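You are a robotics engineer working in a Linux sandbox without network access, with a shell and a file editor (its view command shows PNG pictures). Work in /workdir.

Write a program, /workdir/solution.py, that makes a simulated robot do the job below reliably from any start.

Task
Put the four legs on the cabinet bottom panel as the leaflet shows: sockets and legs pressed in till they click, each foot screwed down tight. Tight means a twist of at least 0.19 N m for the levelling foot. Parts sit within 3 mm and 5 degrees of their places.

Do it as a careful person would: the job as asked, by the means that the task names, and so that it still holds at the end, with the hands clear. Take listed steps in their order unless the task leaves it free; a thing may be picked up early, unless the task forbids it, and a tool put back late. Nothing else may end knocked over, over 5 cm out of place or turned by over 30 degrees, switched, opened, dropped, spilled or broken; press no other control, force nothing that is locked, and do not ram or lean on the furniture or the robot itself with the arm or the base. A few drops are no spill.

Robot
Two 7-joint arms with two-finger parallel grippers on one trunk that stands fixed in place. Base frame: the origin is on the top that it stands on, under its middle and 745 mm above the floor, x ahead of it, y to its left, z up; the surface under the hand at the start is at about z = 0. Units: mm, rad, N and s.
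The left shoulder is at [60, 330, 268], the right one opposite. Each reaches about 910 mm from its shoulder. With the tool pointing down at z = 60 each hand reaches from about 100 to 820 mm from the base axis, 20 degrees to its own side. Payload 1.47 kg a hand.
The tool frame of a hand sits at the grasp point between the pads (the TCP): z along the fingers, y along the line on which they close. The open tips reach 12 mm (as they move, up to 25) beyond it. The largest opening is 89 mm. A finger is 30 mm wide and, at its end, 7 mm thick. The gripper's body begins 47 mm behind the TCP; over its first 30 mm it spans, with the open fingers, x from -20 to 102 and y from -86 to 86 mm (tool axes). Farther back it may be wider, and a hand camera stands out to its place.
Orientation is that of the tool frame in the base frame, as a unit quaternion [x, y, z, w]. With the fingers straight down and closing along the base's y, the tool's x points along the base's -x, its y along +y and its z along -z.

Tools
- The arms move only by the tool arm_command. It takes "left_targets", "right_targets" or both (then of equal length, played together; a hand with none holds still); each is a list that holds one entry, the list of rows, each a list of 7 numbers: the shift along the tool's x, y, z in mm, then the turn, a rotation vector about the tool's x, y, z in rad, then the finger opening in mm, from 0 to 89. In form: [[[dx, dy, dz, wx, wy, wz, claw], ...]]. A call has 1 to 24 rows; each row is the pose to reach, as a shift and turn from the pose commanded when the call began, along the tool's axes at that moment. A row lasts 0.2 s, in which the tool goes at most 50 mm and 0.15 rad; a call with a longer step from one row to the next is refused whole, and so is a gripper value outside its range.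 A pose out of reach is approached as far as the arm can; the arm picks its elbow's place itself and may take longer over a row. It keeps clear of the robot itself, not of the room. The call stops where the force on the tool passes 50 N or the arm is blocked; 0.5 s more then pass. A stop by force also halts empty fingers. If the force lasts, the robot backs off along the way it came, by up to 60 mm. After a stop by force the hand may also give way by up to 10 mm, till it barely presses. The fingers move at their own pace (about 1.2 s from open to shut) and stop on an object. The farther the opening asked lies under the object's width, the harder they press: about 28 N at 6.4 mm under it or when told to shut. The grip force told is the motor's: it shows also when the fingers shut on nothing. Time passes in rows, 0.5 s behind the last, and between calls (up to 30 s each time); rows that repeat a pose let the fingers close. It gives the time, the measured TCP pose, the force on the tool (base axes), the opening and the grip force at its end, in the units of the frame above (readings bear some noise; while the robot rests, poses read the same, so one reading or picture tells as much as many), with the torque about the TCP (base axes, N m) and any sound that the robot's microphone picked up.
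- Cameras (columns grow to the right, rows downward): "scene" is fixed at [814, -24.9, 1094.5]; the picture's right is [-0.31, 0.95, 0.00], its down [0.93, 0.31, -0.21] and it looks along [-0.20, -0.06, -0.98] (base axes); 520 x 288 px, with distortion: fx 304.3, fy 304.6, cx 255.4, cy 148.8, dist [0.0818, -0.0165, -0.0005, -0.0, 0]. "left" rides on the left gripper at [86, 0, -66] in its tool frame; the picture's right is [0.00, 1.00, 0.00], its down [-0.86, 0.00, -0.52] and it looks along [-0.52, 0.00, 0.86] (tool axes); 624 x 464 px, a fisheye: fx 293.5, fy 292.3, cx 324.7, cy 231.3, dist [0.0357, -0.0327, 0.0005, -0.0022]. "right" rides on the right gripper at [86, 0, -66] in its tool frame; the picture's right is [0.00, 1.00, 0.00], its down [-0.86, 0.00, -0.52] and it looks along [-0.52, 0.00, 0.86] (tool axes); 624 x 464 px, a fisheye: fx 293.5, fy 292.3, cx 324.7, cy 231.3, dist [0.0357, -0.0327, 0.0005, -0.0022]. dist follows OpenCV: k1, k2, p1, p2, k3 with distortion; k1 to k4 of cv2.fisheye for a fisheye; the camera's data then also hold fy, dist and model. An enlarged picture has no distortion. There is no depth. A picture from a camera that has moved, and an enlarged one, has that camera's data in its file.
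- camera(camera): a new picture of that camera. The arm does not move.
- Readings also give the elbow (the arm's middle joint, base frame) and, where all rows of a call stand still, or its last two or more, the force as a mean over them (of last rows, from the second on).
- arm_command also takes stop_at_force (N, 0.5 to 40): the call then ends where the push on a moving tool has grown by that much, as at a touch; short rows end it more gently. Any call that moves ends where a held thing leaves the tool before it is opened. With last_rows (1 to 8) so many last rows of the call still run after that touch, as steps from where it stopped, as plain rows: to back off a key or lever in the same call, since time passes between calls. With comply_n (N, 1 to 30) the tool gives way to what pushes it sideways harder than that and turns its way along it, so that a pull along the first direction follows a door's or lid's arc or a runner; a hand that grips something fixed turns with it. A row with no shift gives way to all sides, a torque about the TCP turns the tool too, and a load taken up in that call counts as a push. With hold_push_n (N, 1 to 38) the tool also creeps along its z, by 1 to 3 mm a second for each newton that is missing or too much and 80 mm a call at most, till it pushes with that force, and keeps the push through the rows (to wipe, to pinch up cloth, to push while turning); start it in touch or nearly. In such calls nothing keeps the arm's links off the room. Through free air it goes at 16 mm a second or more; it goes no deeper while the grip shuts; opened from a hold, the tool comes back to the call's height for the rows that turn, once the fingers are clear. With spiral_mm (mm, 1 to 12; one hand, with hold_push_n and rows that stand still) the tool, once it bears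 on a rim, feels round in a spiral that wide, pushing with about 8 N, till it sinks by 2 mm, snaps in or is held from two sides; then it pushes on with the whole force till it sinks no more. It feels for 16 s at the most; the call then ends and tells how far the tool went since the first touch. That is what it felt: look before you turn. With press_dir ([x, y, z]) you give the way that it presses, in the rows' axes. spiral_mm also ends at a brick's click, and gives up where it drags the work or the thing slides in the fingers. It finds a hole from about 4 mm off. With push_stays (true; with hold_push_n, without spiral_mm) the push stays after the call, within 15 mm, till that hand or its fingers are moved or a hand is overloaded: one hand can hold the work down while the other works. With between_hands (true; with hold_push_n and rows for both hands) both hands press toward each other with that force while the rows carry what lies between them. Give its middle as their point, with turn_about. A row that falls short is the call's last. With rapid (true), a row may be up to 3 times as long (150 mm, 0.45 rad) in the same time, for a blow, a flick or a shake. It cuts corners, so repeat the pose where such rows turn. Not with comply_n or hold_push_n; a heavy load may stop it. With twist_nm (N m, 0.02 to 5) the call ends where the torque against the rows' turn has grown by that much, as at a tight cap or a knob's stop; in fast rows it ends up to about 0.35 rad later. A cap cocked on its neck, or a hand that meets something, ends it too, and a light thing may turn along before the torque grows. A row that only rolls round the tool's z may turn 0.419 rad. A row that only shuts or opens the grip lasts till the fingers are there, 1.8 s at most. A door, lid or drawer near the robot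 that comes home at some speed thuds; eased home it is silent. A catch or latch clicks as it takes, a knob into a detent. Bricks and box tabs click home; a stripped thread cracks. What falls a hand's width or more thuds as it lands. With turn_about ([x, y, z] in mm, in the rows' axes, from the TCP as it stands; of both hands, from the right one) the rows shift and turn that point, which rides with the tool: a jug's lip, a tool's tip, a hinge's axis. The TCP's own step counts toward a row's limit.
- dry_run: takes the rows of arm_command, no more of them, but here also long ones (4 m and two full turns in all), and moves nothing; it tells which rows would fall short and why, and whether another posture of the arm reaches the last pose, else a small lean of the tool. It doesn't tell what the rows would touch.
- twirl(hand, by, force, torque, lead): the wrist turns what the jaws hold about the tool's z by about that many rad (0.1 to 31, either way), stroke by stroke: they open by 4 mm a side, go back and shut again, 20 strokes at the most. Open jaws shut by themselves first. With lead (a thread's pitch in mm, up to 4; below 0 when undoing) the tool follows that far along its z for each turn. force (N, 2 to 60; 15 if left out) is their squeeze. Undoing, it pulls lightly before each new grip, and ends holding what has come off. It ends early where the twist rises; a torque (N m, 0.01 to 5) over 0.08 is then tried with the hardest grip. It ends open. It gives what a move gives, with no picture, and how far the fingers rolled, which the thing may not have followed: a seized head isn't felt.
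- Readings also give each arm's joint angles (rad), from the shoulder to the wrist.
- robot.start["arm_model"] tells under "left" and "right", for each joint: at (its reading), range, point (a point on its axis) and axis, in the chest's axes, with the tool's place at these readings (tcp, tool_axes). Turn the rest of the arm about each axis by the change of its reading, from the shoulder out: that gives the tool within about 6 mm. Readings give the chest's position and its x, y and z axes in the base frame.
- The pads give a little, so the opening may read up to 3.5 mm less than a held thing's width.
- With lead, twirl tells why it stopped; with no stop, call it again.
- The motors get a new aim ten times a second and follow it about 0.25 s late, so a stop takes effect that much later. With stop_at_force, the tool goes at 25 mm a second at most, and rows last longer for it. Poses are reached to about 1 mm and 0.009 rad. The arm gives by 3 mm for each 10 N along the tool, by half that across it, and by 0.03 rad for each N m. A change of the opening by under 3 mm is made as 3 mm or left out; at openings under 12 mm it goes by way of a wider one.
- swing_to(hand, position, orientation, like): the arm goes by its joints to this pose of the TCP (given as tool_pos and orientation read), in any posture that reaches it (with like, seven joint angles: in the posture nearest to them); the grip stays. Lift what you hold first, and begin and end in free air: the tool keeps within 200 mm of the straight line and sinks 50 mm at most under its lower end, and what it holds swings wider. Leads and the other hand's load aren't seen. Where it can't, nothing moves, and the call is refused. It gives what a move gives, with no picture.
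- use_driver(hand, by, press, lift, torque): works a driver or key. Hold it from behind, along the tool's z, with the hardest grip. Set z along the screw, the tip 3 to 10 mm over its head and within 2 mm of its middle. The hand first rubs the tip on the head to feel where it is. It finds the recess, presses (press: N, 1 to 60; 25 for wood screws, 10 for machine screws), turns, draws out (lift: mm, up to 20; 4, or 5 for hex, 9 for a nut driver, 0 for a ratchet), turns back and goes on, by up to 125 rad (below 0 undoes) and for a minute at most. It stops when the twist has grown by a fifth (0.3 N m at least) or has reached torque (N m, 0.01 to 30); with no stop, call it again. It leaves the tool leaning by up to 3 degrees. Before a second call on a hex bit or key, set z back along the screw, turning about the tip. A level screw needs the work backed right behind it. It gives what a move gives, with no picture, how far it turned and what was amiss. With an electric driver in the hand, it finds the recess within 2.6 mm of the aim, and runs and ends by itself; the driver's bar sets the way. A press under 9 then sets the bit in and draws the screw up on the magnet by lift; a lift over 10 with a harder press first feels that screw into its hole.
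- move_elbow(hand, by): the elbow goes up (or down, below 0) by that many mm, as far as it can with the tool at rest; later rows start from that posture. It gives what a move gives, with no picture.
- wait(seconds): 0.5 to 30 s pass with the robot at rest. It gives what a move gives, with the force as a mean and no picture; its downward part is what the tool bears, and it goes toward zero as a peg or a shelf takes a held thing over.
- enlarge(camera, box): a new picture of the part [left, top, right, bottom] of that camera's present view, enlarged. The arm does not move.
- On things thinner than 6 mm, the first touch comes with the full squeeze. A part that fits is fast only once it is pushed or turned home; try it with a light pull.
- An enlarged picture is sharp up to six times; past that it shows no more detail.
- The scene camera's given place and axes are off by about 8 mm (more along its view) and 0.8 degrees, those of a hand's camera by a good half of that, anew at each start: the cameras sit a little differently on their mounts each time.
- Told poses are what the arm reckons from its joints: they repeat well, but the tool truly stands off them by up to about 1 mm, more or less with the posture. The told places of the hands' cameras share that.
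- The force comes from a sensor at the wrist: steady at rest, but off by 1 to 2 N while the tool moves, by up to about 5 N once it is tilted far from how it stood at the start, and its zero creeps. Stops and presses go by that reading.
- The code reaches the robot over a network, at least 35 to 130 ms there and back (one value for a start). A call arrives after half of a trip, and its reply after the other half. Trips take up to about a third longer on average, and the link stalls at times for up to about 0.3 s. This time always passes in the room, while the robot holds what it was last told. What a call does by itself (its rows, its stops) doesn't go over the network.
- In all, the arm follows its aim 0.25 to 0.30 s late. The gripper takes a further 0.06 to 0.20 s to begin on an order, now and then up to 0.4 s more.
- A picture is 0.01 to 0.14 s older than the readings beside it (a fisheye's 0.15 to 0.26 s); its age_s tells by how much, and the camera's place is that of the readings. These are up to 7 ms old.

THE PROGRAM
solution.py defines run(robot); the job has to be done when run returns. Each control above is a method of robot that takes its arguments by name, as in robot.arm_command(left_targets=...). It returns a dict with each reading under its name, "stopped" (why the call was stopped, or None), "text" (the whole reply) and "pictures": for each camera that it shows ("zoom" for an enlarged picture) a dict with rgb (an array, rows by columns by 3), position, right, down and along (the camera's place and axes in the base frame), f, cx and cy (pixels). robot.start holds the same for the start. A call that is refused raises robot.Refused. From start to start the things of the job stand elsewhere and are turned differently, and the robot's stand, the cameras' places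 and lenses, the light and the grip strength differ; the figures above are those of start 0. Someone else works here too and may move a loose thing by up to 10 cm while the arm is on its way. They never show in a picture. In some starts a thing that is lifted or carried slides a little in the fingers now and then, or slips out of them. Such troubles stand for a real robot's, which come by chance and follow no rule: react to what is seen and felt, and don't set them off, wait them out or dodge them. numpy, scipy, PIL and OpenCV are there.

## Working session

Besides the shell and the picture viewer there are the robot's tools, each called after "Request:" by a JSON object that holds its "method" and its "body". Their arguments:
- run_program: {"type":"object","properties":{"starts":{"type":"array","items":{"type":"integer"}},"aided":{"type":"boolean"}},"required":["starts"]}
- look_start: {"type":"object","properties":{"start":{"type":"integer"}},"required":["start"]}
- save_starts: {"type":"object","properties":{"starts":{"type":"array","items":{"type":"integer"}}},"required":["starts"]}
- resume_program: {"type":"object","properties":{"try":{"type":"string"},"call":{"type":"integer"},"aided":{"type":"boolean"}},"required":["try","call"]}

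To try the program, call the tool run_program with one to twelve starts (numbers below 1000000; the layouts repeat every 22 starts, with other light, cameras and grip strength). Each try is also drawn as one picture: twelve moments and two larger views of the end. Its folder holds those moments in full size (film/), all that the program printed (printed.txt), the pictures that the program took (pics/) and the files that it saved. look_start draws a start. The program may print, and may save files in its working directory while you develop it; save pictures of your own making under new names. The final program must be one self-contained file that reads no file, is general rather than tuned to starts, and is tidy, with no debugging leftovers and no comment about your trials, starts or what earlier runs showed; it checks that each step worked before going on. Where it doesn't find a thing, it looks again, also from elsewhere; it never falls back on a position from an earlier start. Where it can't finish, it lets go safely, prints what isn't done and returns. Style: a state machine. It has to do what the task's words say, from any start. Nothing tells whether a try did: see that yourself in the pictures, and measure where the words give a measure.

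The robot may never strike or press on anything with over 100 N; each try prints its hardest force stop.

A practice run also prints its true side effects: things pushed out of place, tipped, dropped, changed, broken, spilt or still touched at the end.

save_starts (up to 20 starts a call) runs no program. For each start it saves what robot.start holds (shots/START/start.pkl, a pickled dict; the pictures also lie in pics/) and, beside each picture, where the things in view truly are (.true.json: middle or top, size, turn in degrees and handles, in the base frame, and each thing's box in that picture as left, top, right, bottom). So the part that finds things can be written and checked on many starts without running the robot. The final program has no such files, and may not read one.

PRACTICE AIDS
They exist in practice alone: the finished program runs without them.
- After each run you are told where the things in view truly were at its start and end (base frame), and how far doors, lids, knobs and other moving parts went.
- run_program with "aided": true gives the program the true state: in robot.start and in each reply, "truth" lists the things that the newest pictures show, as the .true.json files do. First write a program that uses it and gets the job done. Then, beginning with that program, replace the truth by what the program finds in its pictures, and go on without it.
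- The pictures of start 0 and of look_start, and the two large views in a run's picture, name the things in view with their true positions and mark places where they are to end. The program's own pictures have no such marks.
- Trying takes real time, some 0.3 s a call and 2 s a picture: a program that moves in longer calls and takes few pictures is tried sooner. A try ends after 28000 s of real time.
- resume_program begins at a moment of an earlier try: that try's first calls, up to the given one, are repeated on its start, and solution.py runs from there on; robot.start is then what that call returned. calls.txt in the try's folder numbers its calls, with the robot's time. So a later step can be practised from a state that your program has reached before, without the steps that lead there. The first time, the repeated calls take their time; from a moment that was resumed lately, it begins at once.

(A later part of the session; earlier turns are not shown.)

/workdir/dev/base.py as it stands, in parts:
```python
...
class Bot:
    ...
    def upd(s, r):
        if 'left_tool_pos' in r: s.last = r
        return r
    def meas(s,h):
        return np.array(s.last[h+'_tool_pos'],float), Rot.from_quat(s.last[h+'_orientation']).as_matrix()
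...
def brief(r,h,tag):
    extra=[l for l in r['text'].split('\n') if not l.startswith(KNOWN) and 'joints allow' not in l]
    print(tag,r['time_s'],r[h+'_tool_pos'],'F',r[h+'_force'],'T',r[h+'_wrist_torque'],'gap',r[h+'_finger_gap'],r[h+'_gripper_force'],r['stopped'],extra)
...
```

```bash
cd /workdir; sed -n 80,90p runs/013_start2/calls.txt; grep -v '^       \[' runs/013_start2/printed.txt | cut -c1-150 | sed -n 28,52p; cat dev/base.py > solution.py; cat >> solution.py <<'EOF'
def run(robot):
    b=Bot(robot); h='left'; b.claw[h]=0
    T=(565.7,94.3)
    def tr():
        r=robot.camera(camera='right')
        print('   TRUE',[(t['name'][-4:],t['centre'],t['yaw'],t['tilt']) for t in r['truth'] if np.hypot(t['centre'][0]-T[0],t['centre'][1]-T[1])<40])
    def step(d,tag,c=0,a=0,**kw):
        R=b.meas(h)[1]; d=R.T@np.array(d,float)
        r=b.upd(robot.arm_command(left_targets=[[[*map(float,d),0,0,float(a),float(c)]]*4],**kw)); brief(r,h,tag)
        return r
    def null(dz,tag):
        F=np.array(b.last['left_force']); return step([F[0]/4,F[1]/4,dz],tag)
    step([0,0,0],'open',c=64)
    step([0,0,0],'shut')
    for i in range(8): null(-1,'down')
    for i in range(3): null(0,'null')
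    for i in range(10):
        r=step([0,.5,0],'side')
        if 'heard' in r: break
    tr()
    for j in range(i+1): r=step([0,-.5,0],'back')
    for i in range(3): null(0,'null')
    tr()
    for i in range(10):
        r=step([0,0,0],'turn',a=.2)
    tr()
    for i in range(10):
        r=step([0,-.5,0],'side-')
        if 'heard' in r: break
    for j in range(i+1): r=step([0,.5,0],'back')
    step([0,0,0],'open',c=64)
    tr()
EOF
```

```text
80 155.0 s arm_command
81 155.2 s camera
82 158.3 s arm_command
83 160.2 s arm_command
84 163.4 s arm_command
85 165.3 s arm_command
86 169.1 s arm_command
87 174.6 s arm_command
88 177.8 s arm_command
89 182.9 s arm_command
90 183.1 s camera
turn 149.9 [566.1, 94.0, 159.8] F [0.0, -0.7, -0.2] T [0.08, 0.01, -0.03] gap 54.7 26.6 None []
back+shut 153.1 [566.2, 94.7, 159.4] F [-0.3, 0.1, -0.2] T [0.01, -0.03, -0.02] gap 54.7 27.1 None []
turn 155.0 [566.4, 93.8, 159.1] F [0.0, -0.3, 0.2] T [-0.01, 0.0, -0.04] gap 54.7 27.5 None []
   TRUE [('cket', [566.0, 94.0, 27.0], 90.0, 0), (' leg', [566.0, 94.0, 79.0], 45.0, 0), ('foot', [566.0, 94.0, 133.0], -170.0, 0)]
back+shut 158.3 [566.3, 94.5, 159.5] F [-0.3, 0.0, -0.3] T [0.04, -0.01, -0.01] gap 55.1 26.5 None []
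turn 160.2 [566.3, 94.0, 159.1] F [0.1, -0.3, 0.4] T [0.0, 0.03, 0.01] gap 55.1 27.0 None []
back+shut 163.4 [566.3, 94.5, 159.6] F [-0.2, -0.1, 0.4] T [0.02, -0.05, -0.02] gap 55.1 26.8 None []
turn 165.3 [566.5, 94.2, 159.3] F [0.1, -0.4, 0.0] T [-0.03, 0.0, -0.02] gap 55.1 26.5 None ['heard: pop']
back+shut 169.1 [566.3, 94.4, 159.9] F [0.0, 0.2, 0.3] T [-0.01, 0.01, -0.05] gap 55.8 26.9 None ['heard: snap']
slow 174.6 [566.3, 94.2, 159.5] F [-0.3, -0.2, -0.1] T [0.01, -0.04, 0.01] gap 55.8 27.0 None []
back+shut 177.8 [566.4, 94.5, 159.5] F [-0.3, 0.2, 0.4] T [0.02, -0.02, 0.0] gap 55.8 27.6 None []
slow 182.9 [566.4, 94.1, 159.1] F [-0.2, -0.7, 0.0] T [0.09, -0.02, 0.0] gap 55.8 26.9 None []
   TRUE [('cket', [566.0, 94.0, 27.0], 90.0, 0), (' leg', [566.0, 95.0, 79.0], 38.0, 0), ('foot', [566.0, 95.0, 131.0], 6.0, 0)]
back+shut 186.3 [566.3, 94.5, 160.2] F [0.0, -0.3, 0.1] T [0.05, 0.0, -0.02] gap 55.8 27.5 None []
slow 191.8 [566.3, 94.2, 159.8] F [-0.7, -0.1, -0.3] T [0.0, -0.1, 0.01] gap 55.8 27.2 None []
back+shut 194.8 [566.2, 94.5, 159.7] F [-0.4, 0.5, -0.2] T [-0.06, -0.05, -0.02] gap 55.8 27.4 None []
slow 201.1 [566.1, 94.2, 159.3] F [-0.5, 0.1, 0.1] T [-0.02, -0.06, 0.0] gap 55.8 27.9 None []
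back+shut 204.3 [567.0, 94.9, 160.2] F [0.3, 0.0, 0.5] T [0.02, -0.02, -0.03] gap 55.8 27.0 None []
slow 209.4 [566.4, 94.1, 159.9] F [0.0, -0.7, -0.1] T [0.08, -0.02, -0.02] gap 55.8 27.7 None ['heard: pop']
back+shut 212.7 [566.3, 94.5, 159.7] F [-0.3, 0.4, 0.3] T [-0.03, -0.02, -0.02] gap 56.1 27.3 None ['heard: snap']
slow 218.1 [566.1, 93.9, 159.5] F [-0.1, -0.7, 0.0] T [-0.02, -0.03, 0.0] gap 56.1 27.1 None []
   TRUE [('cket', [566.0, 94.0, 27.0], 90.0, 0), (' leg', [566.0, 94.0, 79.0], 0.0, 0), ('foot', [566.0, 94.0, 130.0], -177.0, 0)]
back+shut 221.5 [566.4, 94.4, 159.9] F [-0.6, 0.1, -0.3] T [-0.02, -0.1, -0.01] gap 56.1 27.5 None []
slow 227.4 [566.2, 94.0, 159.6] F [-0.3, -1.0, -0.1] T [0.05, -0.07, 0.01] gap 56.1 27.0 None []
back+shut 230.7 [566.5, 94.6, 160.2] F [-1.0, 0.7, 2.0] T [-0.02, -0.01, -0.02] gap 56.1 27.5 None []
```

Request:
{"method": "resume_program", "body": {"try": "013_start2", "call": 127, "aided": true}}

```text
start 2: the program ran to its end; ended at 374 s after 71 calls; force stops 0; side effects: none; picture: runs/015_start2/film.png
truly, at the start (base frame, mm): leg socket middle [580.0, -471.0, 31.0], turned 90.0 degrees; cabinet leg middle [390.0, -471.0, 59.0], turned 90.0 degrees; levelling foot middle [485.0, -471.0, 27.0], turned 90.0 degrees; leg socket middle [580.0, -379.0, 31.0], turned 90.0 degrees; cabinet leg middle [390.0, -379.0, 59.0], turned 90.0 degrees; levelling foot middle [485.0, -379.0, 27.0], turned 90.0 degrees; leg socket middle [580.0, 229.0, 31.0], turned 90.0 degrees; cabinet leg middle [390.0, 229.0, 59.0], turned 90.0 degrees; levelling foot middle [485.0, 229.0, 27.0], turned 90.0 degrees; leg socket middle [580.0, 321.0, 31.0], turned 90.0 degrees; cabinet leg middle [390.0, 321.0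, 59.0], turned 90.0 degrees; levelling foot middle [485.0, 321.0, 27.0], turned 90.0 degrees; cabinet bottom panel middle [485.0, -75.0, 9.0], turned 90.0 degrees; leg holder middle [485.0, 275.0, 11.0], turned 90.0 degrees; cabinet base leaflet middle [201.0, -48.0, 133.0], turned 85.0 degrees; leg holder middle [485.0, -425.0, 11.0], turned 90.0 degrees
truly, at the end (base frame, mm): leg socket middle [580.0, -471.0, 31.0], turned 90.0 degrees; cabinet leg middle [390.0, -471.0, 59.0], turned 90.0 degrees; levelling foot middle [485.0, -471.0, 27.0], turned 90.0 degrees; leg socket middle [580.0, -379.0, 31.0], turned 90.0 degrees; cabinet leg middle [390.0, -379.0, 59.0], turned 90.0 degrees; levelling foot middle [485.0, -379.0, 27.0], turned 90.0 degrees; leg socket middle [566.0, 94.0, 27.0], turned 90.0 degrees; cabinet leg middle [566.0, 94.0, 79.0], turned -106.0 degrees; levelling foot middle [566.0, 94.0, 129.0], turned -86.0 degrees; leg socket middle [580.0, 321.0, 31.0], turned 90.0 degrees; cabinet leg middle [390.0, 321.0, 59.0], turned 90.0 degrees; levelling foot middle [485.0, 321.0, 27.0], turned 90.0 degrees; cabinet bottom panel middle [486.0, -75.0, 9.0], turned 90.0 degrees; leg holder middle [485.0, 275.0, 11.0], turned 90.0 degrees; cabinet base leaflet middle [201.0, -48.0, 133.0], turned 85.0 degrees; leg holder middle [485.0, -425.0, 11.0], turned 90.0 degrees
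p 56.1 27.0 None []
turn 340.1 [565.9, 93.3, 159.9] F [-0.8, 0.6, 12.1] T [-0.08, 0.05, 0.01] gap 56.1 27.6 None []
turn 341.6 [565.4, 93.5, 159.9] F [-0.5, 0.0, 11.8] T [0.1, 0.07, 0.02] gap 56.1 27.0 None []
   TRUE [('cket', [566.0, 94.0, 27.0], 90.0, 0), (' leg', [566.0, 94.0, 78.0], -106.0, 0), ('foot', [566.0, 94.0, 129.0], -86.0, 0)]
side- 343.6 [565.5, 93.5, 159.9] F [-1.1, 0.6, 12.0] T [0.11, 0.05, -0.01] gap 56.1 27.4 None []
side- 345.1 [565.8, 93.2, 159.8] F [-1.7, 1.9, 12.6] T [0.11, 0.01, -0.05] gap 56.1 27.3 None []
side- 346.6 [565.9, 93.2, 159.8] F [-1.7, 1.9, 12.5] T [0.12, 0.01, -0.03] gap 56.1 27.1 None []
side- 348.0 [565.9, 93.2, 159.8] F [-1.5, 1.9, 12.6] T [0.11, 0.02, -0.03] gap 56.1 27.1 None []
side- 349.5 [566.1, 92.9, 159.9] F [-1.9, 2.8, 13.2] T [0.18, 0.08, -0.03] gap 56.1 26.7 None []
side- 351.0 [565.8, 92.8, 159.8] F [-1.0, 3.0, 12.8] T [0.17, 0.02, -0.02] gap 56.1 27.1 None []
side- 352.5 [566.3, 92.4, 160.0] F [-2.4, 3.6, 13.4] T [0.31, 0.09, -0.02] gap 56.1 27.3 None []
side- 354.0 [566.1, 92.3, 160.0] F [-1.7, 3.9, 13.2] T [0.31, 0.04, -0.02] gap 56.1 27.2 None []
side- 355.4 [566.1, 92.2, 160.0] F [-1.8, 3.9, 13.2] T [0.31, 0.03, -0.02] gap 56.1 27.8 None []
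side- 356.9 [566.1, 92.0, 159.9] F [-1.8, 5.1, 13.2] T [0.35, 0.07, -0.02] gap 56.1 27.2 None []
back 358.4 [566.0, 92.2, 159.9] F [-1.6, 4.6, 13.2] T [0.28, 0.05, -0.02] gap 56.1 26.4 None []
back 359.9 [566.0, 92.2, 159.9] F [-1.5, 4.7, 13.2] T [0.27, 0.06, -0.02] gap 56.1 27.2 None []
back 361.4 [565.7, 92.7, 159.9] F [-1.3, 3.3, 12.4] T [0.23, -0.01, -0.02] gap 56.1 26.5 None []
back 362.9 [566.0, 92.8, 159.9] F [-2.1, 3.4, 13.2] T [0.18, 0.06, -0.03] gap 56.1 26.8 None []
back 364.4 [566.0, 92.8, 159.9] F [-2.1, 3.2, 13.1] T [0.2, 0.06, -0.03] gap 56.1 27.5 None []
back 365.8 [565.6, 93.1, 159.9] F [-0.8, 2.4, 12.4] T [0.11, 0.02, -0.02] gap 56.1 27.5 None []
back 367.3 [565.8, 93.1, 159.9] F [-1.7, 2.2, 12.9] T [0.11, 0.02, -0.02] gap 56.1 27.2 None []
back 368.8 [565.8, 93.1, 159.9] F [-1.7, 2.2, 12.9] T [0.11, 0.02, -0.03] gap 56.1 27.3 None []
back 370.3 [565.8, 93.2, 159.9] F [-0.9, 0.7, 12.3] T [0.1, 0.02, -0.01] gap 56.1 26.8 None []
back 371.8 [565.8, 93.2, 159.9] F [-0.7, 0.8, 12.3] T [0.1, 0.05, -0.02] gap 56.1 27.5 None []
open 373.9 [565.6, 93.4, 159.9] F [-0.1, 0.2, 0.2] T [-0.02, -0.01, -0.03] gap 63.6 0.0 None []
   TRUE [('cket', [566.0, 94.0, 27.0], 90.0, 0), (' leg', [566.0, 94.0, 79.0], -106.0, 0), ('foot', [566.0, 94.0, 129.0], -86.0, 0)]
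```

```bash
cd /workdir; cut -c1-200 runs/015_start2/printed.txt
```

```text
open 273.9 [566.3, 94.6, 160.0] F [-0.2, -0.2, 0.2] T [0.04, -0.04, -0.02] gap 63.6 0.1 None []
shut 275.8 [566.3, 94.5, 160.2] F [-0.8, -0.1, 2.6] T [0.06, -0.02, -0.01] gap 56.1 27.2 None []
down 277.3 [566.4, 94.4, 160.2] F [-1.3, 0.3, 4.1] T [0.06, 0.02, -0.01] gap 56.1 27.1 None []
down 278.8 [566.5, 94.4, 160.2] F [-1.3, 0.2, 4.2] T [0.07, -0.01, -0.01] gap 56.1 27.2 None []
down 280.3 [566.4, 94.3, 160.2] F [-1.3, 0.8, 7.0] T [0.07, 0.03, -0.02] gap 56.1 27.0 None []
down 281.8 [566.5, 94.3, 160.2] F [-1.2, 0.6, 6.9] T [0.1, 0.02, -0.02] gap 56.1 27.8 None []
down 283.3 [566.4, 94.4, 160.1] F [-1.4, -0.1, 8.1] T [0.06, 0.02, -0.01] gap 56.1 27.9 None []
down 284.7 [566.2, 94.4, 160.1] F [-0.1, -0.2, 9.1] T [0.06, 0.03, -0.02] gap 56.1 27.0 None []
down 286.2 [566.2, 94.4, 160.1] F [-0.6, 0.0, 10.6] T [0.07, 0.02, -0.02] gap 56.1 27.4 None []
down 287.7 [566.3, 94.3, 160.1] F [-1.0, 0.2, 12.2] T [0.1, 0.06, -0.02] gap 56.1 26.6 None []
null 289.2 [566.4, 94.3, 160.1] F [-1.2, 0.2, 12.1] T [0.07, 0.03, -0.01] gap 56.1 27.0 None []
null 290.6 [566.4, 94.3, 160.1] F [-1.1, 0.2, 12.1] T [0.05, 0.03, -0.02] gap 56.1 27.2 None []
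null 292.1 [566.2, 94.2, 160.1] F [-0.1, 0.2, 13.2] T [0.09, 0.05, -0.02] gap 56.1 27.5 None []
side 293.6 [566.2, 94.2, 160.1] F [-0.3, 0.3, 13.1] T [0.07, 0.01, -0.02] gap 56.1 27.4 None []
side 295.1 [566.4, 94.3, 160.1] F [-1.1, -0.7, 13.2] T [0.05, 0.04, 0.0] gap 56.1 27.2 None []
side 296.6 [566.4, 94.3, 160.1] F [-1.2, -0.7, 13.1] T [0.04, 0.02, -0.01] gap 56.1 27.3 None []
side 298.1 [566.1, 94.6, 160.1] F [0.6, -1.9, 12.4] T [-0.03, -0.02, -0.01] gap 56.1 27.2 None []
side 299.5 [566.3, 94.7, 160.1] F [-0.4, -2.0, 12.9] T [-0.02, 0.01, -0.01] gap 56.1 27.3 None []
side 301.0 [566.3, 94.7, 160.1] F [-0.3, -2.0, 12.9] T [-0.02, 0.02, -0.01] gap 56.1 27.8 None []
side 302.5 [566.2, 95.0, 160.1] F [-0.4, -2.7, 12.8] T [-0.09, 0.0, -0.02] gap 56.1 26.9 None []
side 304.0 [566.0, 95.1, 160.4] F [-0.2, -3.0, 12.6] T [-0.09, 0.02, -0.03] gap 56.1 27.2 None []
side 305.5 [565.9, 95.1, 160.4] F [-0.3, -3.0, 12.6] T [-0.07, 0.02, -0.03] gap 56.1 27.2 None []
side 307.0 [565.7, 95.6, 160.4] F [-0.3, -3.8, 12.4] T [-0.16, -0.03, -0.02] gap 56.1 26.7 None []
   TRUE [('cket', [566.0, 94.0, 27.0], 90.0, 0), (' leg', [566.0, 95.0, 79.0], 0.0, 1), ('foot', [566.0, 96.0, 129.0], 28.0, 0)]
back 308.6 [565.7, 95.5, 160.4] F [-0.4, -3.3, 12.6] T [-0.12, -0.05, -0.02] gap 56.1 26.4 None []
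back 310.1 [565.7, 95.5, 160.4] F [-0.4, -3.4, 12.3] T [-0.12, -0.03, -0.02] gap 56.1 26.7 None []
back 311.6 [565.8, 95.1, 160.4] F [-0.8, -2.5, 12.4] T [-0.05, -0.04, -0.02] gap 56.1 27.0 None []
back 313.1 [565.8, 95.1, 160.4] F [-0.7, -2.5, 12.5] T [-0.05, -0.04, -0.02] gap 56.1 27.1 None []
back 314.6 [565.9, 95.0, 160.3] F [-0.9, -2.3, 12.5] T [-0.02, -0.03, -0.02] gap 56.1 27.0 None []
back 316.0 [565.9, 94.8, 160.3] F [-1.0, -1.2, 11.7] T [-0.01, -0.07, -0.03] gap 56.1 26.9 None []
back 317.5 [565.9, 94.8, 160.3] F [-0.9, -1.1, 11.4] T [-0.03, -0.05, -0.02] gap 56.1 27.6 None []
back 319.0 [566.0, 94.6, 160.3] F [-1.5, 0.2, 12.0] T [0.01, -0.03, -0.03] gap 56.1 26.8 None []
back 320.5 [566.1, 94.6, 160.2] F [-1.4, 0.3, 12.1] T [0.0, -0.03, -0.03] gap 56.1 27.0 None []
back 321.9 [565.8, 94.6, 160.2] F [-0.3, 0.2, 11.5] T [0.0, -0.11, -0.03] gap 56.1 27.9 None []
null 323.4 [565.8, 94.6, 160.2] F [-0.2, -0.1, 11.4] T [0.04, -0.09, -0.02] gap 56.1 26.6 None []
null 324.9 [565.8, 94.6, 160.2] F [-0.2, -0.1, 11.5] T [0.04, -0.09, -0.02] gap 56.1 27.5 None []
null 326.4 [565.8, 94.6, 160.2] F [-0.3, 0.1, 11.5] T [0.02, -0.09, -0.03] gap 56.1 26.7 None []
   TRUE [('cket', [566.0, 94.0, 27.0], 90.0, 0), (' leg', [566.0, 95.0, 78.0], 0.0, 0), ('foot', [566.0, 95.0, 129.0], 28.0, 0)]
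turn 328.1 [565.8, 93.3, 160.0] F [-0.1, -0.8, 11.0] T [-0.02, 0.0, 0.02] gap 56.1 27.2 None []
turn 329.5 [565.9, 93.1, 160.0] F [0.9, 0.2, 10.9] T [-0.09, 0.0, 0.03] gap 56.1 27.3 None []
turn 331.0 [566.0, 93.3, 160.0] F [0.6, -0.6, 10.8] T [-0.09, 0.09, 0.03] gap 56.1 27.0 None []
turn 332.5 [566.0, 93.2, 159.9] F [-0.5, -0.7, 11.5] T [-0.08, 0.08, 0.03] gap 56.1 26.9 None []
turn 334.0 [565.8, 93.3, 159.9] F [-0.5, -0.7, 12.1] T [-0.08, 0.08, 0.04] gap 56.1 26.9 None []
turn 335.4 [565.9, 93.4, 159.9] F [-0.4, -0.5, 11.8] T [-0.09, 0.05, 0.04] gap 56.1 27.2 None []
turn 336.9 [565.9, 93.5, 159.9] F [-0.5, -0.5, 12.1] T [0.08, 0.06, 0.03] gap 56.1 27.3 None []
turn 338.4 [565.7, 93.1, 159.9] F [-0.2, 0.6, 12.2] T [-0.04, 0.09, 0.03] gap 56.1 27.0 None []
turn 340.1 [565.9, 93.3, 159.9] F [-0.8, 0.6, 12.1] T [-0.08, 0.05, 0.01] gap 56.1 27.6 None []
turn 341.6 [565.4, 93.5, 159.9] F [-0.5, 0.0, 11.8] T [0.1, 0.07, 0.02] gap 56.1 27.0 None []
   TRUE [('cket', [566.0, 94.0, 27.0], 90.0, 0), (' leg', [566.0, 94.0, 78.0], -106.0, 0), ('foot', [566.0, 94.0, 129.0], -86.0, 0)]
side- 343.6 [565.5, 93.5, 159.9] F [-1.1, 0.6, 12.0] T [0.11, 0.05, -0.01] gap 56.1 27.4 None []
side- 345.1 [565.8, 93.2, 159.8] F [-1.7, 1.9, 12.6] T [0.11, 0.01, -0.05] gap 56.1 27.3 None []
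side- 346.6 [565.9, 93.2, 159.8] F [-1.7, 1.9, 12.5] T [0.12, 0.01, -0.03] gap 56.1 27.1 None []
side- 348.0 [565.9, 93.2, 159.8] F [-1.5, 1.9, 12.6] T [0.11, 0.02, -0.03] gap 56.1 27.1 None []
side- 349.5 [566.1, 92.9, 159.9] F [-1.9, 2.8, 13.2] T [0.18, 0.08, -0.03] gap 56.1 26.7 None []
side- 351.0 [565.8, 92.8, 159.8] F [-1.0, 3.0, 12.8] T [0.17, 0.02, -0.02] gap 56.1 27.1 None []
side- 352.5 [566.3, 92.4, 160.0] F [-2.4, 3.6, 13.4] T [0.31, 0.09, -0.02] gap 56.1 27.3 None []
side- 354.0 [566.1, 92.3, 160.0] F [-1.7, 3.9, 13.2] T [0.31, 0.04, -0.02] gap 56.1 27.2 None []
side- 355.4 [566.1, 92.2, 160.0] F [-1.8, 3.9, 13.2] T [0.31, 0.03, -0.02] gap 56.1 27.8 None []
side- 356.9 [566.1, 92.0, 159.9] F [-1.8, 5.1, 13.2] T [0.35, 0.07, -0.02] gap 56.1 27.2 None []
back 358.4 [566.0, 92.2, 159.9] F [-1.6, 4.6, 13.2] T [0.28, 0.05, -0.02] gap 56.1 26.4 None []
back 359.9 [566.0, 92.2, 159.9] F [-1.5, 4.7, 13.2] T [0.27, 0.06, -0.02] gap 56.1 27.2 None []
back 361.4 [565.7, 92.7, 159.9] F [-1.3, 3.3, 12.4] T [0.23, -0.01, -0.02] gap 56.1 26.5 None []
back 362.9 [566.0, 92.8, 159.9] F [-2.1, 3.4, 13.2] T [0.18, 0.06, -0.03] gap 56.1 26.8 None []
back 364.4 [566.0, 92.8, 159.9] F [-2.1, 3.2, 13.1] T [0.2, 0.06, -0.03] gap 56.1 27.5 None []
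back 365.8 [565.6, 93.1, 159.9] F [-0.8, 2.4, 12.4] T [0.11, 0.02, -0.02] gap 56.1 27.5 None []
back 367.3 [565.8, 93.1, 159.9] F [-1.7, 2.2, 12.9] T [0.11, 0.02, -0.02] gap 56.1 27.2 None []
back 368.8 [565.8, 93.1, 159.9] F [-1.7, 2.2, 12.9] T [0.11, 0.02, -0.03] gap 56.1 27.3 None []
back 370.3 [565.8, 93.2, 159.9] F [-0.9, 0.7, 12.3] T [0.1, 0.02, -0.01] gap 56.1 26.8 None []
back 371.8 [565.8, 93.2, 159.9] F [-0.7, 0.8, 12.3] T [0.1, 0.05, -0.02] gap 56.1 27.5 None []
open 373.9 [565.6, 93.4, 159.9] F [-0.1, 0.2, 0.2] T [-0.02, -0.01, -0.03] gap 63.6 0.0 None []
   TRUE [('cket', [566.0, 94.0, 27.0], 90.0, 0), (' leg', [566.0, 94.0, 79.0], -106.0, 0), ('foot', [566.0, 94.0, 129.0], -86.0, 0)]
```

```bash
cd /workdir; tail -3 runs/015_start2/calls.txt; cat dev/base.py > solution.py; cat >> solution.py <<'EOF'
def run(robot):
    b=Bot(robot); h='left'; b.claw[h]=0
    T=(565.7,94.3)
    def tr():
        r=robot.camera(camera='right')
        print('   TRUE',[(t['name'][-4:],t['centre'],t['yaw'],t['tilt']) for t in r['truth'] if np.hypot(t['centre'][0]-T[0],t['centre'][1]-T[1])<40], r.get('heard'))
    def step(d,tag,c=0,a=0,**kw):
        R=b.meas(h)[1]; d=R.T@np.array(d,float)
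        n=int(abs(a)/.4)+1
        r=b.upd(robot.arm_command(left_targets=[[[*map(float,d),0,0,float(a*min(1,(i+1)/n)),float(c)] for i in range(n+3)]],**kw)); brief(r,h,tag)
        return r
    def null(dz,tag):
        F=np.array(b.last['left_force']); return step([F[0]/3,F[1]/3,dz],tag)
    step([0,0,0],'back',c=64,a=-1.8)
    step([0,0,0],'shut')
    for i in range(14):
        r=null(-1.5,'down')
        if 'heard' in r: break
    tr()
    for i in range(3): null(0,'null')
    for i in range(14):
        r=step([0,.7,0],'side')
        if 'heard' in r: break
    tr()
    for j in range(0,i+1,2): r=step([0,-1.4,0],'back')
    for i in range(3): null(0,'null')
    tr()
    for i in range(10):
        r=step([0,0,0],'turn',a=.2)
    tr()
    step([0,0,0],'open',c=64)
    tr()
EOF
```

```text
196 371.8 s arm_command
197 373.9 s arm_command
198 374.0 s camera
```

Request:
{"method": "resume_program", "body": {"try": "015_start2", "call": 198, "aided": true}}

```text
start 2: the program ran to its end; ended at 457 s after 59 calls; force stops 0; side effects: none; picture: runs/016_start2/film.png
truly, at the start (base frame, mm): leg socket middle [580.0, -471.0, 31.0], turned 90.0 degrees; cabinet leg middle [390.0, -471.0, 59.0], turned 90.0 degrees; levelling foot middle [485.0, -471.0, 27.0], turned 90.0 degrees; leg socket middle [580.0, -379.0, 31.0], turned 90.0 degrees; cabinet leg middle [390.0, -379.0, 59.0], turned 90.0 degrees; levelling foot middle [485.0, -379.0, 27.0], turned 90.0 degrees; leg socket middle [580.0, 229.0, 31.0], turned 90.0 degrees; cabinet leg middle [390.0, 229.0, 59.0], turned 90.0 degrees; levelling foot middle [485.0, 229.0, 27.0], turned 90.0 degrees; leg socket middle [580.0, 321.0, 31.0], turned 90.0 degrees; cabinet leg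 middle [390.0, 321.0, 59.0], turned 90.0 degrees; levelling foot middle [485.0, 321.0, 27.0], turned 90.0 degrees; cabinet bottom panel middle [485.0, -75.0, 9.0], turned 90.0 degrees; leg holder middle [485.0, 275.0, 11.0], turned 90.0 degrees; cabinet base leaflet middle [201.0, -48.0, 133.0], turned 85.0 degrees; leg holder middle [485.0, -425.0, 11.0], turned 90.0 degrees
truly, at the end (base frame, mm): leg socket middle [580.0, -471.0, 31.0], turned 90.0 degrees; cabinet leg middle [390.0, -471.0, 59.0], turned 90.0 degrees; levelling foot middle [485.0, -471.0, 27.0], turned 90.0 degrees; leg socket middle [580.0, -379.0, 31.0], turned 90.0 degrees; cabinet leg middle [390.0, -379.0, 59.0], turned 90.0 degrees; levelling foot middle [485.0, -379.0, 27.0], turned 90.0 degrees; leg socket middle [566.0, 94.0, 27.0], turned 90.0 degrees; cabinet leg middle [566.0, 95.0, 79.0], turned 151.0 degrees; levelling foot middle [566.0, 95.0, 129.0], turned 160.0 degrees; leg socket middle [580.0, 321.0, 31.0], turned 90.0 degrees; cabinet leg middle [390.0, 321.0, 59.0], turned 90.0 degrees; levelling foot middle [485.0, 321.0, 27.0], turned 90.0 degrees; cabinet bottom panel middle [486.0, -75.0, 9.0], turned 90.0 degrees; leg holder middle [485.0, 275.0, 11.0], turned 90.0 degrees; cabinet base leaflet middle [201.0, -48.0, 133.0], turned 85.0 degrees; leg holder middle [485.0, -425.0, 11.0], turned 90.0 degrees
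0], -106.0, 1), ('foot', [565.0, 97.0, 129.0], -86.0, 1)] None
back 426.0 [563.6, 98.5, 150.7] F [-0.3, -5.2, 26.0] T [-0.24, 0.12, -0.05] gap 54.7 26.8 None []
back 427.5 [563.3, 98.3, 150.8] F [0.5, -4.1, 25.7] T [-0.18, 0.08, -0.06] gap 54.7 27.5 None []
back 429.0 [563.8, 97.6, 150.4] F [-0.1, -3.0, 26.2] T [-0.08, 0.06, -0.06] gap 54.7 27.7 None []
back 430.5 [564.0, 97.2, 150.3] F [-0.4, -1.6, 26.6] T [-0.06, 0.09, -0.06] gap 54.7 27.3 None []
back 431.9 [564.2, 96.7, 150.4] F [-1.1, -0.2, 26.6] T [-0.03, 0.09, -0.06] gap 54.7 27.1 None []
back 433.4 [564.1, 96.5, 150.4] F [-0.6, 1.1, 26.8] T [0.0, 0.06, -0.05] gap 54.7 27.7 None []
back 434.9 [564.2, 96.2, 150.4] F [-1.0, 2.6, 27.0] T [0.0, 0.06, -0.06] gap 54.7 27.3 None []
null 436.4 [564.2, 96.2, 150.4] F [-0.6, 1.6, 26.8] T [-0.02, 0.04, -0.03] gap 54.7 26.9 None []
null 437.9 [564.2, 96.2, 150.4] F [-0.5, 1.5, 26.9] T [-0.02, 0.05, -0.03] gap 54.7 27.3 None []
null 439.3 [564.1, 96.3, 150.3] F [-0.1, 0.3, 26.4] T [-0.06, 0.0, -0.03] gap 54.7 27.3 None []
   TRUE [('cket', [566.0, 94.0, 26.0], 90.0, 0), (' leg', [566.0, 95.0, 78.0], -106.0, 0), ('foot', [566.0, 95.0, 128.0], -86.0, 0)] None
turn 441.0 [564.2, 95.8, 150.3] F [1.1, -0.7, 25.6] T [-0.18, 0.06, 0.07] gap 54.7 27.1 None []
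turn 442.5 [564.4, 95.8, 150.1] F [2.6, -0.5, 25.5] T [-0.13, 0.0, 0.09] gap 54.7 27.9 None []
turn 443.9 [564.6, 95.8, 150.1] F [2.8, -0.2, 25.6] T [-0.16, 0.02, 0.1] gap 54.7 27.7 None []
turn 445.4 [564.7, 95.8, 150.0] F [2.7, -0.4, 25.1] T [-0.1, 0.04, 0.09] gap 54.7 27.4 None []
turn 446.9 [565.1, 95.8, 150.3] F [3.6, -1.0, 24.6] T [-0.25, -0.04, 0.15] gap 54.7 27.9 None []
turn 448.4 [565.0, 96.0, 150.3] F [3.5, -1.3, 25.1] T [-0.17, 0.06, 0.07] gap 54.7 28.1 None []
turn 449.8 [565.1, 95.9, 150.3] F [3.9, -1.5, 24.2] T [-0.19, -0.02, 0.1] gap 54.7 27.1 None []
turn 451.3 [565.0, 95.7, 150.3] F [4.0, -1.7, 24.6] T [-0.22, -0.02, 0.07] gap 54.7 27.8 None []
turn 452.8 [564.7, 95.7, 150.3] F [3.9, -2.2, 24.5] T [-0.1, -0.04, 0.07] gap 54.7 27.4 None []
turn 454.3 [564.8, 95.3, 150.2] F [4.1, -2.2, 24.2] T [-0.15, -0.06, 0.07] gap 54.7 27.4 None []
   TRUE [('cket', [566.0, 94.0, 27.0], 90.0, 0), (' leg', [565.0, 94.0, 79.0], 151.0, 2), ('foot', [563.0, 95.0, 129.0], 160.0, 2)] None
open 456.8 [564.5, 95.3, 149.6] F [-0.4, 0.1, 0.8] T [-0.02, -0.06, -0.04] gap 63.6 0.0 None []
   TRUE [('cket', [566.0, 94.0, 27.0], 90.0, 0), (' leg', [566.0, 95.0, 79.0], 151.0, 0), ('foot', [566.0, 95.0, 129.0], 160.0, 0)] None
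```

```bash
cd /workdir; cut -c1-200 runs/016_start2/printed.txt
```

```text
back 376.3 [564.1, 94.7, 151.5] F [-0.3, 0.2, -0.1] T [-0.02, -0.04, -0.03] gap 63.6 0.1 None []
shut 378.1 [563.6, 94.8, 151.8] F [-0.1, 0.2, 0.2] T [-0.01, -0.04, -0.03] gap 54.7 27.5 None []
down 379.6 [563.9, 94.8, 151.7] F [-0.7, 0.9, 3.3] T [-0.01, 0.1, -0.04] gap 54.7 27.0 None []
down 381.1 [563.8, 94.8, 151.7] F [-0.6, 1.0, 4.8] T [0.01, 0.06, -0.04] gap 54.7 27.7 None []
down 382.6 [563.8, 95.1, 151.6] F [-0.4, 0.3, 6.0] T [-0.04, 0.12, -0.03] gap 54.7 27.1 None []
down 384.1 [564.0, 95.1, 151.6] F [-1.4, 0.4, 8.8] T [-0.03, 0.19, -0.04] gap 54.7 27.2 None []
down 385.5 [564.3, 95.1, 151.6] F [-1.8, 0.8, 10.4] T [-0.04, 0.29, -0.06] gap 54.7 27.5 None []
down 387.0 [564.4, 94.7, 151.6] F [-1.5, 1.2, 13.0] T [-0.07, 0.3, -0.06] gap 54.7 27.3 None []
down 388.5 [564.1, 94.8, 151.6] F [-0.7, 0.3, 13.9] T [-0.06, 0.26, -0.04] gap 54.7 27.4 None []
down 389.9 [564.3, 94.8, 151.5] F [-1.4, 0.9, 16.7] T [-0.09, 0.3, -0.05] gap 54.7 27.2 None []
down 391.5 [564.5, 94.6, 151.5] F [-1.7, 1.2, 18.1] T [-0.12, 0.34, -0.06] gap 54.7 27.7 None []
down 393.0 [564.6, 94.9, 151.3] F [-1.2, 0.4, 20.3] T [-0.09, 0.27, -0.04] gap 54.7 27.3 None []
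down 394.6 [564.4, 94.9, 151.3] F [0.0, 0.2, 21.4] T [-0.08, 0.24, -0.03] gap 54.7 26.9 None []
down 396.1 [564.5, 95.0, 151.2] F [-0.5, 0.7, 22.8] T [-0.1, 0.22, -0.03] gap 54.7 27.8 None []
down 397.5 [564.8, 94.9, 151.0] F [-2.2, 1.4, 25.8] T [-0.07, 0.19, -0.03] gap 54.7 27.6 None []
down 399.0 [564.8, 95.0, 151.0] F [-1.6, 0.5, 26.7] T [-0.07, 0.14, -0.03] gap 54.7 27.8 None []
   TRUE [('cket', [566.0, 94.0, 26.0], 90.0, 0), (' leg', [567.0, 94.0, 78.0], -106.0, 0), ('foot', [567.0, 93.0, 129.0], -86.0, 0)] None
null 400.6 [564.5, 95.1, 150.8] F [0.0, 0.2, 26.2] T [-0.07, 0.11, -0.03] gap 54.7 28.0 None []
null 402.1 [564.5, 95.1, 150.8] F [-0.1, 0.3, 26.1] T [-0.08, 0.1, -0.03] gap 54.7 27.0 None []
null 403.6 [564.5, 95.1, 150.8] F [-0.2, 0.3, 26.1] T [-0.09, 0.08, -0.03] gap 54.7 27.5 None []
side 405.1 [564.4, 95.2, 150.8] F [1.1, -1.0, 25.8] T [-0.12, 0.12, -0.03] gap 54.7 27.6 None []
side 406.6 [564.4, 95.3, 150.8] F [1.1, -1.0, 26.0] T [-0.13, 0.12, -0.03] gap 54.7 27.5 None []
side 408.1 [564.5, 95.4, 150.8] F [0.0, -2.2, 26.1] T [-0.14, 0.12, -0.02] gap 54.7 27.8 None []
side 409.6 [564.5, 95.5, 150.8] F [0.1, -2.0, 26.0] T [-0.16, 0.12, -0.04] gap 54.7 28.1 None []
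side 411.0 [564.3, 95.7, 150.8] F [0.3, -3.4, 25.7] T [-0.18, 0.1, -0.02] gap 54.7 27.8 None []
side 412.5 [564.3, 95.9, 150.8] F [0.3, -3.6, 25.7] T [-0.17, 0.1, -0.02] gap 54.7 27.6 None []
side 414.0 [564.3, 96.4, 150.9] F [0.9, -4.8, 25.5] T [-0.21, 0.07, -0.03] gap 54.7 27.7 None []
side 415.4 [564.2, 96.7, 150.9] F [1.1, -4.8, 25.6] T [-0.25, 0.06, -0.02] gap 54.7 27.4 None []
side 416.9 [564.2, 96.9, 150.9] F [1.4, -4.8, 25.3] T [-0.26, 0.1, -0.02] gap 54.7 27.5 None []
side 418.4 [564.0, 97.5, 151.0] F [1.5, -6.0, 25.0] T [-0.26, 0.04, -0.04] gap 54.7 27.9 None []
side 419.9 [563.9, 97.6, 151.0] F [1.4, -5.6, 25.3] T [-0.27, 0.07, -0.06] gap 54.7 27.3 None []
side 421.4 [564.1, 97.8, 150.9] F [0.6, -6.3, 25.4] T [-0.27, 0.13, -0.04] gap 54.7 27.8 None []
side 422.9 [563.4, 98.8, 150.7] F [0.5, -5.6, 25.7] T [-0.39, 0.11, -0.05] gap 54.7 27.2 None []
side 424.4 [563.4, 98.8, 150.7] F [0.3, -5.8, 25.8] T [-0.35, 0.09, -0.05] gap 54.7 27.7 None []
   TRUE [('cket', [566.0, 94.0, 26.0], 90.0, 0), (' leg', [566.0, 96.0, 79.0], -106.0, 1), ('foot', [565.0, 97.0, 129.0], -86.0, 1)] None
back 426.0 [563.6, 98.5, 150.7] F [-0.3, -5.2, 26.0] T [-0.24, 0.12, -0.05] gap 54.7 26.8 None []
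back 427.5 [563.3, 98.3, 150.8] F [0.5, -4.1, 25.7] T [-0.18, 0.08, -0.06] gap 54.7 27.5 None []
back 429.0 [563.8, 97.6, 150.4] F [-0.1, -3.0, 26.2] T [-0.08, 0.06, -0.06] gap 54.7 27.7 None []
back 430.5 [564.0, 97.2, 150.3] F [-0.4, -1.6, 26.6] T [-0.06, 0.09, -0.06] gap 54.7 27.3 None []
back 431.9 [564.2, 96.7, 150.4] F [-1.1, -0.2, 26.6] T [-0.03, 0.09, -0.06] gap 54.7 27.1 None []
back 433.4 [564.1, 96.5, 150.4] F [-0.6, 1.1, 26.8] T [0.0, 0.06, -0.05] gap 54.7 27.7 None []
back 434.9 [564.2, 96.2, 150.4] F [-1.0, 2.6, 27.0] T [0.0, 0.06, -0.06] gap 54.7 27.3 None []
null 436.4 [564.2, 96.2, 150.4] F [-0.6, 1.6, 26.8] T [-0.02, 0.04, -0.03] gap 54.7 26.9 None []
null 437.9 [564.2, 96.2, 150.4] F [-0.5, 1.5, 26.9] T [-0.02, 0.05, -0.03] gap 54.7 27.3 None []
null 439.3 [564.1, 96.3, 150.3] F [-0.1, 0.3, 26.4] T [-0.06, 0.0, -0.03] gap 54.7 27.3 None []
   TRUE [('cket', [566.0, 94.0, 26.0], 90.0, 0), (' leg', [566.0, 95.0, 78.0], -106.0, 0), ('foot', [566.0, 95.0, 128.0], -86.0, 0)] None
turn 441.0 [564.2, 95.8, 150.3] F [1.1, -0.7, 25.6] T [-0.18, 0.06, 0.07] gap 54.7 27.1 None []
turn 442.5 [564.4, 95.8, 150.1] F [2.6, -0.5, 25.5] T [-0.13, 0.0, 0.09] gap 54.7 27.9 None []
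turn 443.9 [564.6, 95.8, 150.1] F [2.8, -0.2, 25.6] T [-0.16, 0.02, 0.1] gap 54.7 27.7 None []
turn 445.4 [564.7, 95.8, 150.0] F [2.7, -0.4, 25.1] T [-0.1, 0.04, 0.09] gap 54.7 27.4 None []
turn 446.9 [565.1, 95.8, 150.3] F [3.6, -1.0, 24.6] T [-0.25, -0.04, 0.15] gap 54.7 27.9 None []
turn 448.4 [565.0, 96.0, 150.3] F [3.5, -1.3, 25.1] T [-0.17, 0.06, 0.07] gap 54.7 28.1 None []
turn 449.8 [565.1, 95.9, 150.3] F [3.9, -1.5, 24.2] T [-0.19, -0.02, 0.1] gap 54.7 27.1 None []
turn 451.3 [565.0, 95.7, 150.3] F [4.0, -1.7, 24.6] T [-0.22, -0.02, 0.07] gap 54.7 27.8 None []
turn 452.8 [564.7, 95.7, 150.3] F [3.9, -2.2, 24.5] T [-0.1, -0.04, 0.07] gap 54.7 27.4 None []
turn 454.3 [564.8, 95.3, 150.2] F [4.1, -2.2, 24.2] T [-0.15, -0.06, 0.07] gap 54.7 27.4 None []
   TRUE [('cket', [566.0, 94.0, 27.0], 90.0, 0), (' leg', [565.0, 94.0, 79.0], 151.0, 2), ('foot', [563.0, 95.0, 129.0], 160.0, 2)] None
open 456.8 [564.5, 95.3, 149.6] F [-0.4, 0.1, 0.8] T [-0.02, -0.06, -0.04] gap 63.6 0.0 None []
   TRUE [('cket', [566.0, 94.0, 27.0], 90.0, 0), (' leg', [566.0, 95.0, 79.0], 151.0, 0), ('foot', [566.0, 95.0, 129.0], 160.0, 0)] None
```

```bash
cd /workdir; tail -1 runs/016_start2/calls.txt; cat dev/base.py > solution.py; cat >> solution.py <<'EOF'
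def run(robot):
    b=Bot(robot); h='left'; b.claw[h]=0
    T=(565.7,94.3)
    def tr():
        r=robot.camera(camera='right')
        print('   TRUE',[(t['name'][-4:],t['centre'],t['yaw'],t['tilt']) for t in r['truth'] if np.hypot(t['centre'][0]-T[0],t['centre'][1]-T[1])<40], r.get('heard'))
    def step(d,tag,c=0,a=0,**kw):
        R=b.meas(h)[1]; d=R.T@np.array(d,float)
        n=int(abs(a)/.4)+1
        r=b.upd(robot.arm_command(left_targets=[[[*map(float,d),0,0,float(a*min(1,(i+1)/n)),float(c)] for i in range(n+3)]],**kw)); brief(r,h,tag)
        return r
    def null(dz,tag):
        F=np.array(b.last['left_force']); return step([F[0]/3,F[1]/3,dz],tag)
    step([0,0,18],'back',c=64,a=-1.8)
    for i in range(2):
        step(np.array([566.2,94.3,153])-b.meas(h)[0],'centre',c=64)
    step([0,0,0],'shut')
    for up in (1,2,4):
        for i in range(up): null(1,'up')
        tr()
        for i in range(up+10):
            r=null(-1,'down')
            if 'heard' in r: break
        tr()
        if 'heard' in r: break
        step([0,0,10],'relax')
    for i in range(8): 
        if b.last['left_force'][2]>14: break
        null(-2,'down')
    for i in range(3): null(0,'null')
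    for i in range(14):
        r=step([0,.7,0],'side')
        if 'heard' in r: break
    tr()
    for j in range(0,i+1,2): r=step([0,-1.4,0],'back')
    for i in range(2): null(0,'null')
    step([0,0,0],'open',c=64)
    tr()
EOF
```

```text
257 456.9 s camera
```

Request:
{"method": "resume_program", "body": {"try": "016_start2", "call": 257, "aided": true}}

```text
start 2: the program crashed; ended at 457 s after 1 calls; force stops 0; side effects: none; picture: runs/017_start2/film.png
truly, at the start (base frame, mm): leg socket middle [580.0, -471.0, 31.0], turned 90.0 degrees; cabinet leg middle [390.0, -471.0, 59.0], turned 90.0 degrees; levelling foot middle [485.0, -471.0, 27.0], turned 90.0 degrees; leg socket middle [580.0, -379.0, 31.0], turned 90.0 degrees; cabinet leg middle [390.0, -379.0, 59.0], turned 90.0 degrees; levelling foot middle [485.0, -379.0, 27.0], turned 90.0 degrees; leg socket middle [580.0, 229.0, 31.0], turned 90.0 degrees; cabinet leg middle [390.0, 229.0, 59.0], turned 90.0 degrees; levelling foot middle [485.0, 229.0, 27.0], turned 90.0 degrees; leg socket middle [580.0, 321.0, 31.0], turned 90.0 degrees; cabinet leg middle [390.0, 321.0, 59.0], turned 90.0 degrees; levelling foot middle [485.0, 321.0, 27.0], turned 90.0 degrees; cabinet bottom panel middle [485.0, -75.0, 9.0], turned 90.0 degrees; leg holder middle [485.0, 275.0, 11.0], turned 90.0 degrees; cabinet base leaflet middle [201.0, -48.0, 133.0], turned 85.0 degrees; leg holder middle [485.0, -425.0, 11.0], turned 90.0 degrees
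truly, at the end (base frame, mm): leg socket middle [580.0, -471.0, 31.0], turned 90.0 degrees; cabinet leg middle [390.0, -471.0, 59.0], turned 90.0 degrees; levelling foot middle [485.0, -471.0, 27.0], turned 90.0 degrees; leg socket middle [580.0, -379.0, 31.0], turned 90.0 degrees; cabinet leg middle [390.0, -379.0, 59.0], turned 90.0 degrees; levelling foot middle [485.0, -379.0, 27.0], turned 90.0 degrees; leg socket middle [566.0, 94.0, 27.0], turned 90.0 degrees; cabinet leg middle [566.0, 95.0, 79.0], turned 151.0 degrees; levelling foot middle [566.0, 95.0, 129.0], turned 160.0 degrees; leg socket middle [580.0, 321.0, 31.0], turned 90.0 degrees; cabinet leg middle [390.0, 321.0, 59.0], turned 90.0 degrees; levelling foot middle [485.0, 321.0, 27.0], turned 90.0 degrees; cabinet bottom panel middle [486.0, -75.0, 9.0], turned 90.0 degrees; leg holder middle [485.0, 275.0, 11.0], turned 90.0 degrees; cabinet base leaflet middle [201.0, -48.0, 133.0], turned 85.0 degrees; leg holder middle [485.0, -425.0, 11.0], turned 90.0 degrees
Traceback (most recent call last):
  File "solution.py", line 73, in run
    step([0,0,18],'back',c=64,a=-1.8)
    ~~~~^^^^^^^^^^^^^^^^^^^^^^^^^^^^^
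  File "solution.py", line 69, in step
    r=b.upd(robot.arm_command(left_targets=[[[*map(float,d),0,0,float(a*min(1,(i+1)/n)),float(c)] for i in range(n+3)]],**kw)); brief(r,h,tag)
            ~~~~~~~~~~~~~~~~~^^^^^^^^^^^^^^^^^^^^^^^^^^^^^^^^^^^^^^^^^^^^^^^^^^^^^^^^^^^^^^^^^^^^^^^^^^^^^^^^^^^^^^^^^^^^^^^^
Refused: row 1 steps farther than a row can; nothing moved
```

```bash
cd /workdir; cut -c1-200 runs/017_start2/printed.txt | head -60
```

```text
Traceback (most recent call last):
  File "solution.py", line 73, in run
    step([0,0,18],'back',c=64,a=-1.8)
    ~~~~^^^^^^^^^^^^^^^^^^^^^^^^^^^^^
  File "solution.py", line 69, in step
    r=b.upd(robot.arm_command(left_targets=[[[*map(float,d),0,0,float(a*min(1,(i+1)/n)),float(c)] for i in range(n+3)]],**kw)); brief(r,h,tag)
            ~~~~~~~~~~~~~~~~~^^^^^^^^^^^^^^^^^^^^^^^^^^^^^^^^^^^^^^^^^^^^^^^^^^^^^^^^^^^^^^^^^^^^^^^^^^^^^^^^^^^^^^^^^^^^^^^^
Refused: row 1 steps farther than a row can; nothing moved
```

```bash
cd /workdir; sed -i "s/    step(\[0,0,18\],'back',c=64,a=-1.8)/    step([0,0,18],'up',c=64); step([0,0,0],'back',c=64,a=-1.8)/" solution.py
```

```text
(no output)
```

Request:
{"method": "resume_program", "body": {"try": "016_start2", "call": 257, "aided": true}}

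```text
start 2: the program ran to its end; ended at 586 s after 92 calls; force stops 0; side effects: none; picture: runs/018_start2/film.png
truly, at the start (base frame, mm): leg socket middle [580.0, -471.0, 31.0], turned 90.0 degrees; cabinet leg middle [390.0, -471.0, 59.0], turned 90.0 degrees; levelling foot middle [485.0, -471.0, 27.0], turned 90.0 degrees; leg socket middle [580.0, -379.0, 31.0], turned 90.0 degrees; cabinet leg middle [390.0, -379.0, 59.0], turned 90.0 degrees; levelling foot middle [485.0, -379.0, 27.0], turned 90.0 degrees; leg socket middle [580.0, 229.0, 31.0], turned 90.0 degrees; cabinet leg middle [390.0, 229.0, 59.0], turned 90.0 degrees; levelling foot middle [485.0, 229.0, 27.0], turned 90.0 degrees; leg socket middle [580.0, 321.0, 31.0], turned 90.0 degrees; cabinet leg middle [390.0, 321.0, 59.0], turned 90.0 degrees; levelling foot middle [485.0, 321.0, 27.0], turned 90.0 degrees; cabinet bottom panel middle [485.0, -75.0, 9.0], turned 90.0 degrees; leg holder middle [485.0, 275.0, 11.0], turned 90.0 degrees; cabinet base leaflet middle [201.0, -48.0, 133.0], turned 85.0 degrees; leg holder middle [485.0, -425.0, 11.0], turned 90.0 degrees
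truly, at the end (base frame, mm): leg socket middle [580.0, -471.0, 31.0], turned 90.0 degrees; cabinet leg middle [390.0, -471.0, 59.0], turned 90.0 degrees; levelling foot middle [485.0, -471.0, 27.0], turned 90.0 degrees; leg socket middle [580.0, -379.0, 31.0], turned 90.0 degrees; cabinet leg middle [390.0, -379.0, 59.0], turned 90.0 degrees; levelling foot middle [485.0, -379.0, 27.0], turned 90.0 degrees; leg socket middle [566.0, 95.0, 27.0], turned 90.0 degrees; cabinet leg middle [566.0, 95.0, 80.0], turned -140.0 degrees; levelling foot middle [566.0, 95.0, 130.0], turned -130.0 degrees; leg socket middle [580.0, 321.0, 31.0], turned 90.0 degrees; cabinet leg middle [390.0, 321.0, 59.0], turned 90.0 degrees; levelling foot middle [485.0, 321.0, 27.0], turned 90.0 degrees; cabinet bottom panel middle [486.0, -75.0, 9.0], turned 90.0 degrees; leg holder middle [485.0, 275.0, 11.0], turned 90.0 degrees; cabinet base leaflet middle [201.0, -48.0, 133.0], turned 85.0 degrees; leg holder middle [485.0, -425.0, 11.0], turned 90.0 degrees
 [565.6, 94.3, 153.0] F [-0.5, -0.6, 15.2] T [-0.05, 0.03, -0.04] gap 55.8 27.7 None []
side 553.8 [565.6, 94.6, 153.0] F [-0.6, -0.6, 15.3] T [-0.1, 0.04, -0.04] gap 55.8 27.4 None []
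side 555.3 [564.8, 94.9, 152.8] F [0.9, -1.7, 14.6] T [-0.13, -0.04, -0.04] gap 55.8 27.3 None []
side 556.8 [564.8, 95.3, 152.8] F [0.5, -2.1, 14.7] T [-0.17, -0.02, -0.03] gap 55.8 27.6 None []
side 558.2 [564.7, 95.6, 152.9] F [0.8, -2.2, 13.4] T [-0.22, -0.05, -0.03] gap 55.8 27.6 None []
side 559.7 [564.6, 96.8, 152.6] F [-0.2, -2.4, 13.2] T [-0.2, 0.03, -0.03] gap 55.8 27.5 None []
side 561.2 [564.7, 96.9, 152.5] F [-0.3, -2.3, 13.5] T [-0.19, 0.01, -0.03] gap 55.8 27.0 None []
side 562.7 [564.2, 97.7, 152.6] F [0.3, -2.6, 13.4] T [-0.22, 0.01, -0.04] gap 55.8 27.7 None []
side 564.2 [564.1, 98.4, 152.5] F [-0.1, -2.7, 13.4] T [-0.27, 0.09, -0.05] gap 55.8 27.7 None []
side 565.7 [564.1, 98.5, 152.4] F [-0.2, -2.6, 13.5] T [-0.24, 0.09, -0.04] gap 55.8 27.5 None []
side 567.1 [564.1, 99.0, 152.6] F [-0.3, -2.9, 13.7] T [-0.26, 0.11, -0.05] gap 55.8 27.4 None []
side 568.6 [564.0, 99.3, 152.6] F [-0.4, -3.1, 13.6] T [-0.27, 0.1, -0.05] gap 55.8 27.2 None []
side 570.1 [563.6, 99.9, 152.7] F [-0.5, -4.1, 13.7] T [-0.25, 0.08, -0.04] gap 55.8 26.9 None []
   TRUE [('cket', [566.0, 95.0, 27.0], 90.0, 0), (' leg', [565.0, 97.0, 80.0], -142.0, 4), ('foot', [564.0, 100.0, 130.0], -132.0, 4)] None
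back 571.7 [563.6, 99.6, 152.6] F [-0.8, -3.0, 13.8] T [-0.15, 0.06, -0.05] gap 55.8 27.4 None []
back 573.3 [563.8, 99.1, 152.4] F [-0.8, -2.0, 14.4] T [-0.03, 0.13, -0.04] gap 55.8 27.0 None []
back 574.8 [564.0, 98.6, 152.3] F [-0.9, -0.9, 14.6] T [0.06, 0.2, -0.04] gap 55.8 27.8 None []
back 576.3 [564.2, 97.8, 152.3] F [-1.3, 0.1, 14.8] T [0.15, 0.2, -0.04] gap 55.8 27.3 None []
back 577.8 [564.8, 97.0, 152.5] F [-1.6, 1.0, 15.1] T [0.16, 0.19, -0.04] gap 55.8 27.4 None []
back 579.2 [564.4, 96.2, 152.5] F [-1.1, 1.3, 14.8] T [0.17, 0.08, -0.03] gap 55.8 26.9 None []
back 580.7 [565.2, 94.6, 152.4] F [-0.9, 1.1, 14.4] T [0.19, -0.01, -0.03] gap 55.8 27.8 None []
null 582.2 [565.2, 94.4, 152.4] F [-0.8, 1.0, 14.3] T [0.17, 0.0, -0.03] gap 55.8 27.4 None []
null 583.7 [564.5, 94.9, 152.6] F [-0.1, 0.0, 13.6] T [0.06, -0.16, -0.03] gap 55.8 27.3 None []
open 586.0 [564.6, 94.8, 152.3] F [0.1, -0.1, 0.4] T [0.01, 0.0, -0.03] gap 64.3 0.1 None []
   TRUE [('cket', [566.0, 95.0, 27.0], 90.0, 0), (' leg', [566.0, 95.0, 80.0], -140.0, 0), ('foot', [566.0, 95.0, 130.0], -130.0, 0)] None
```

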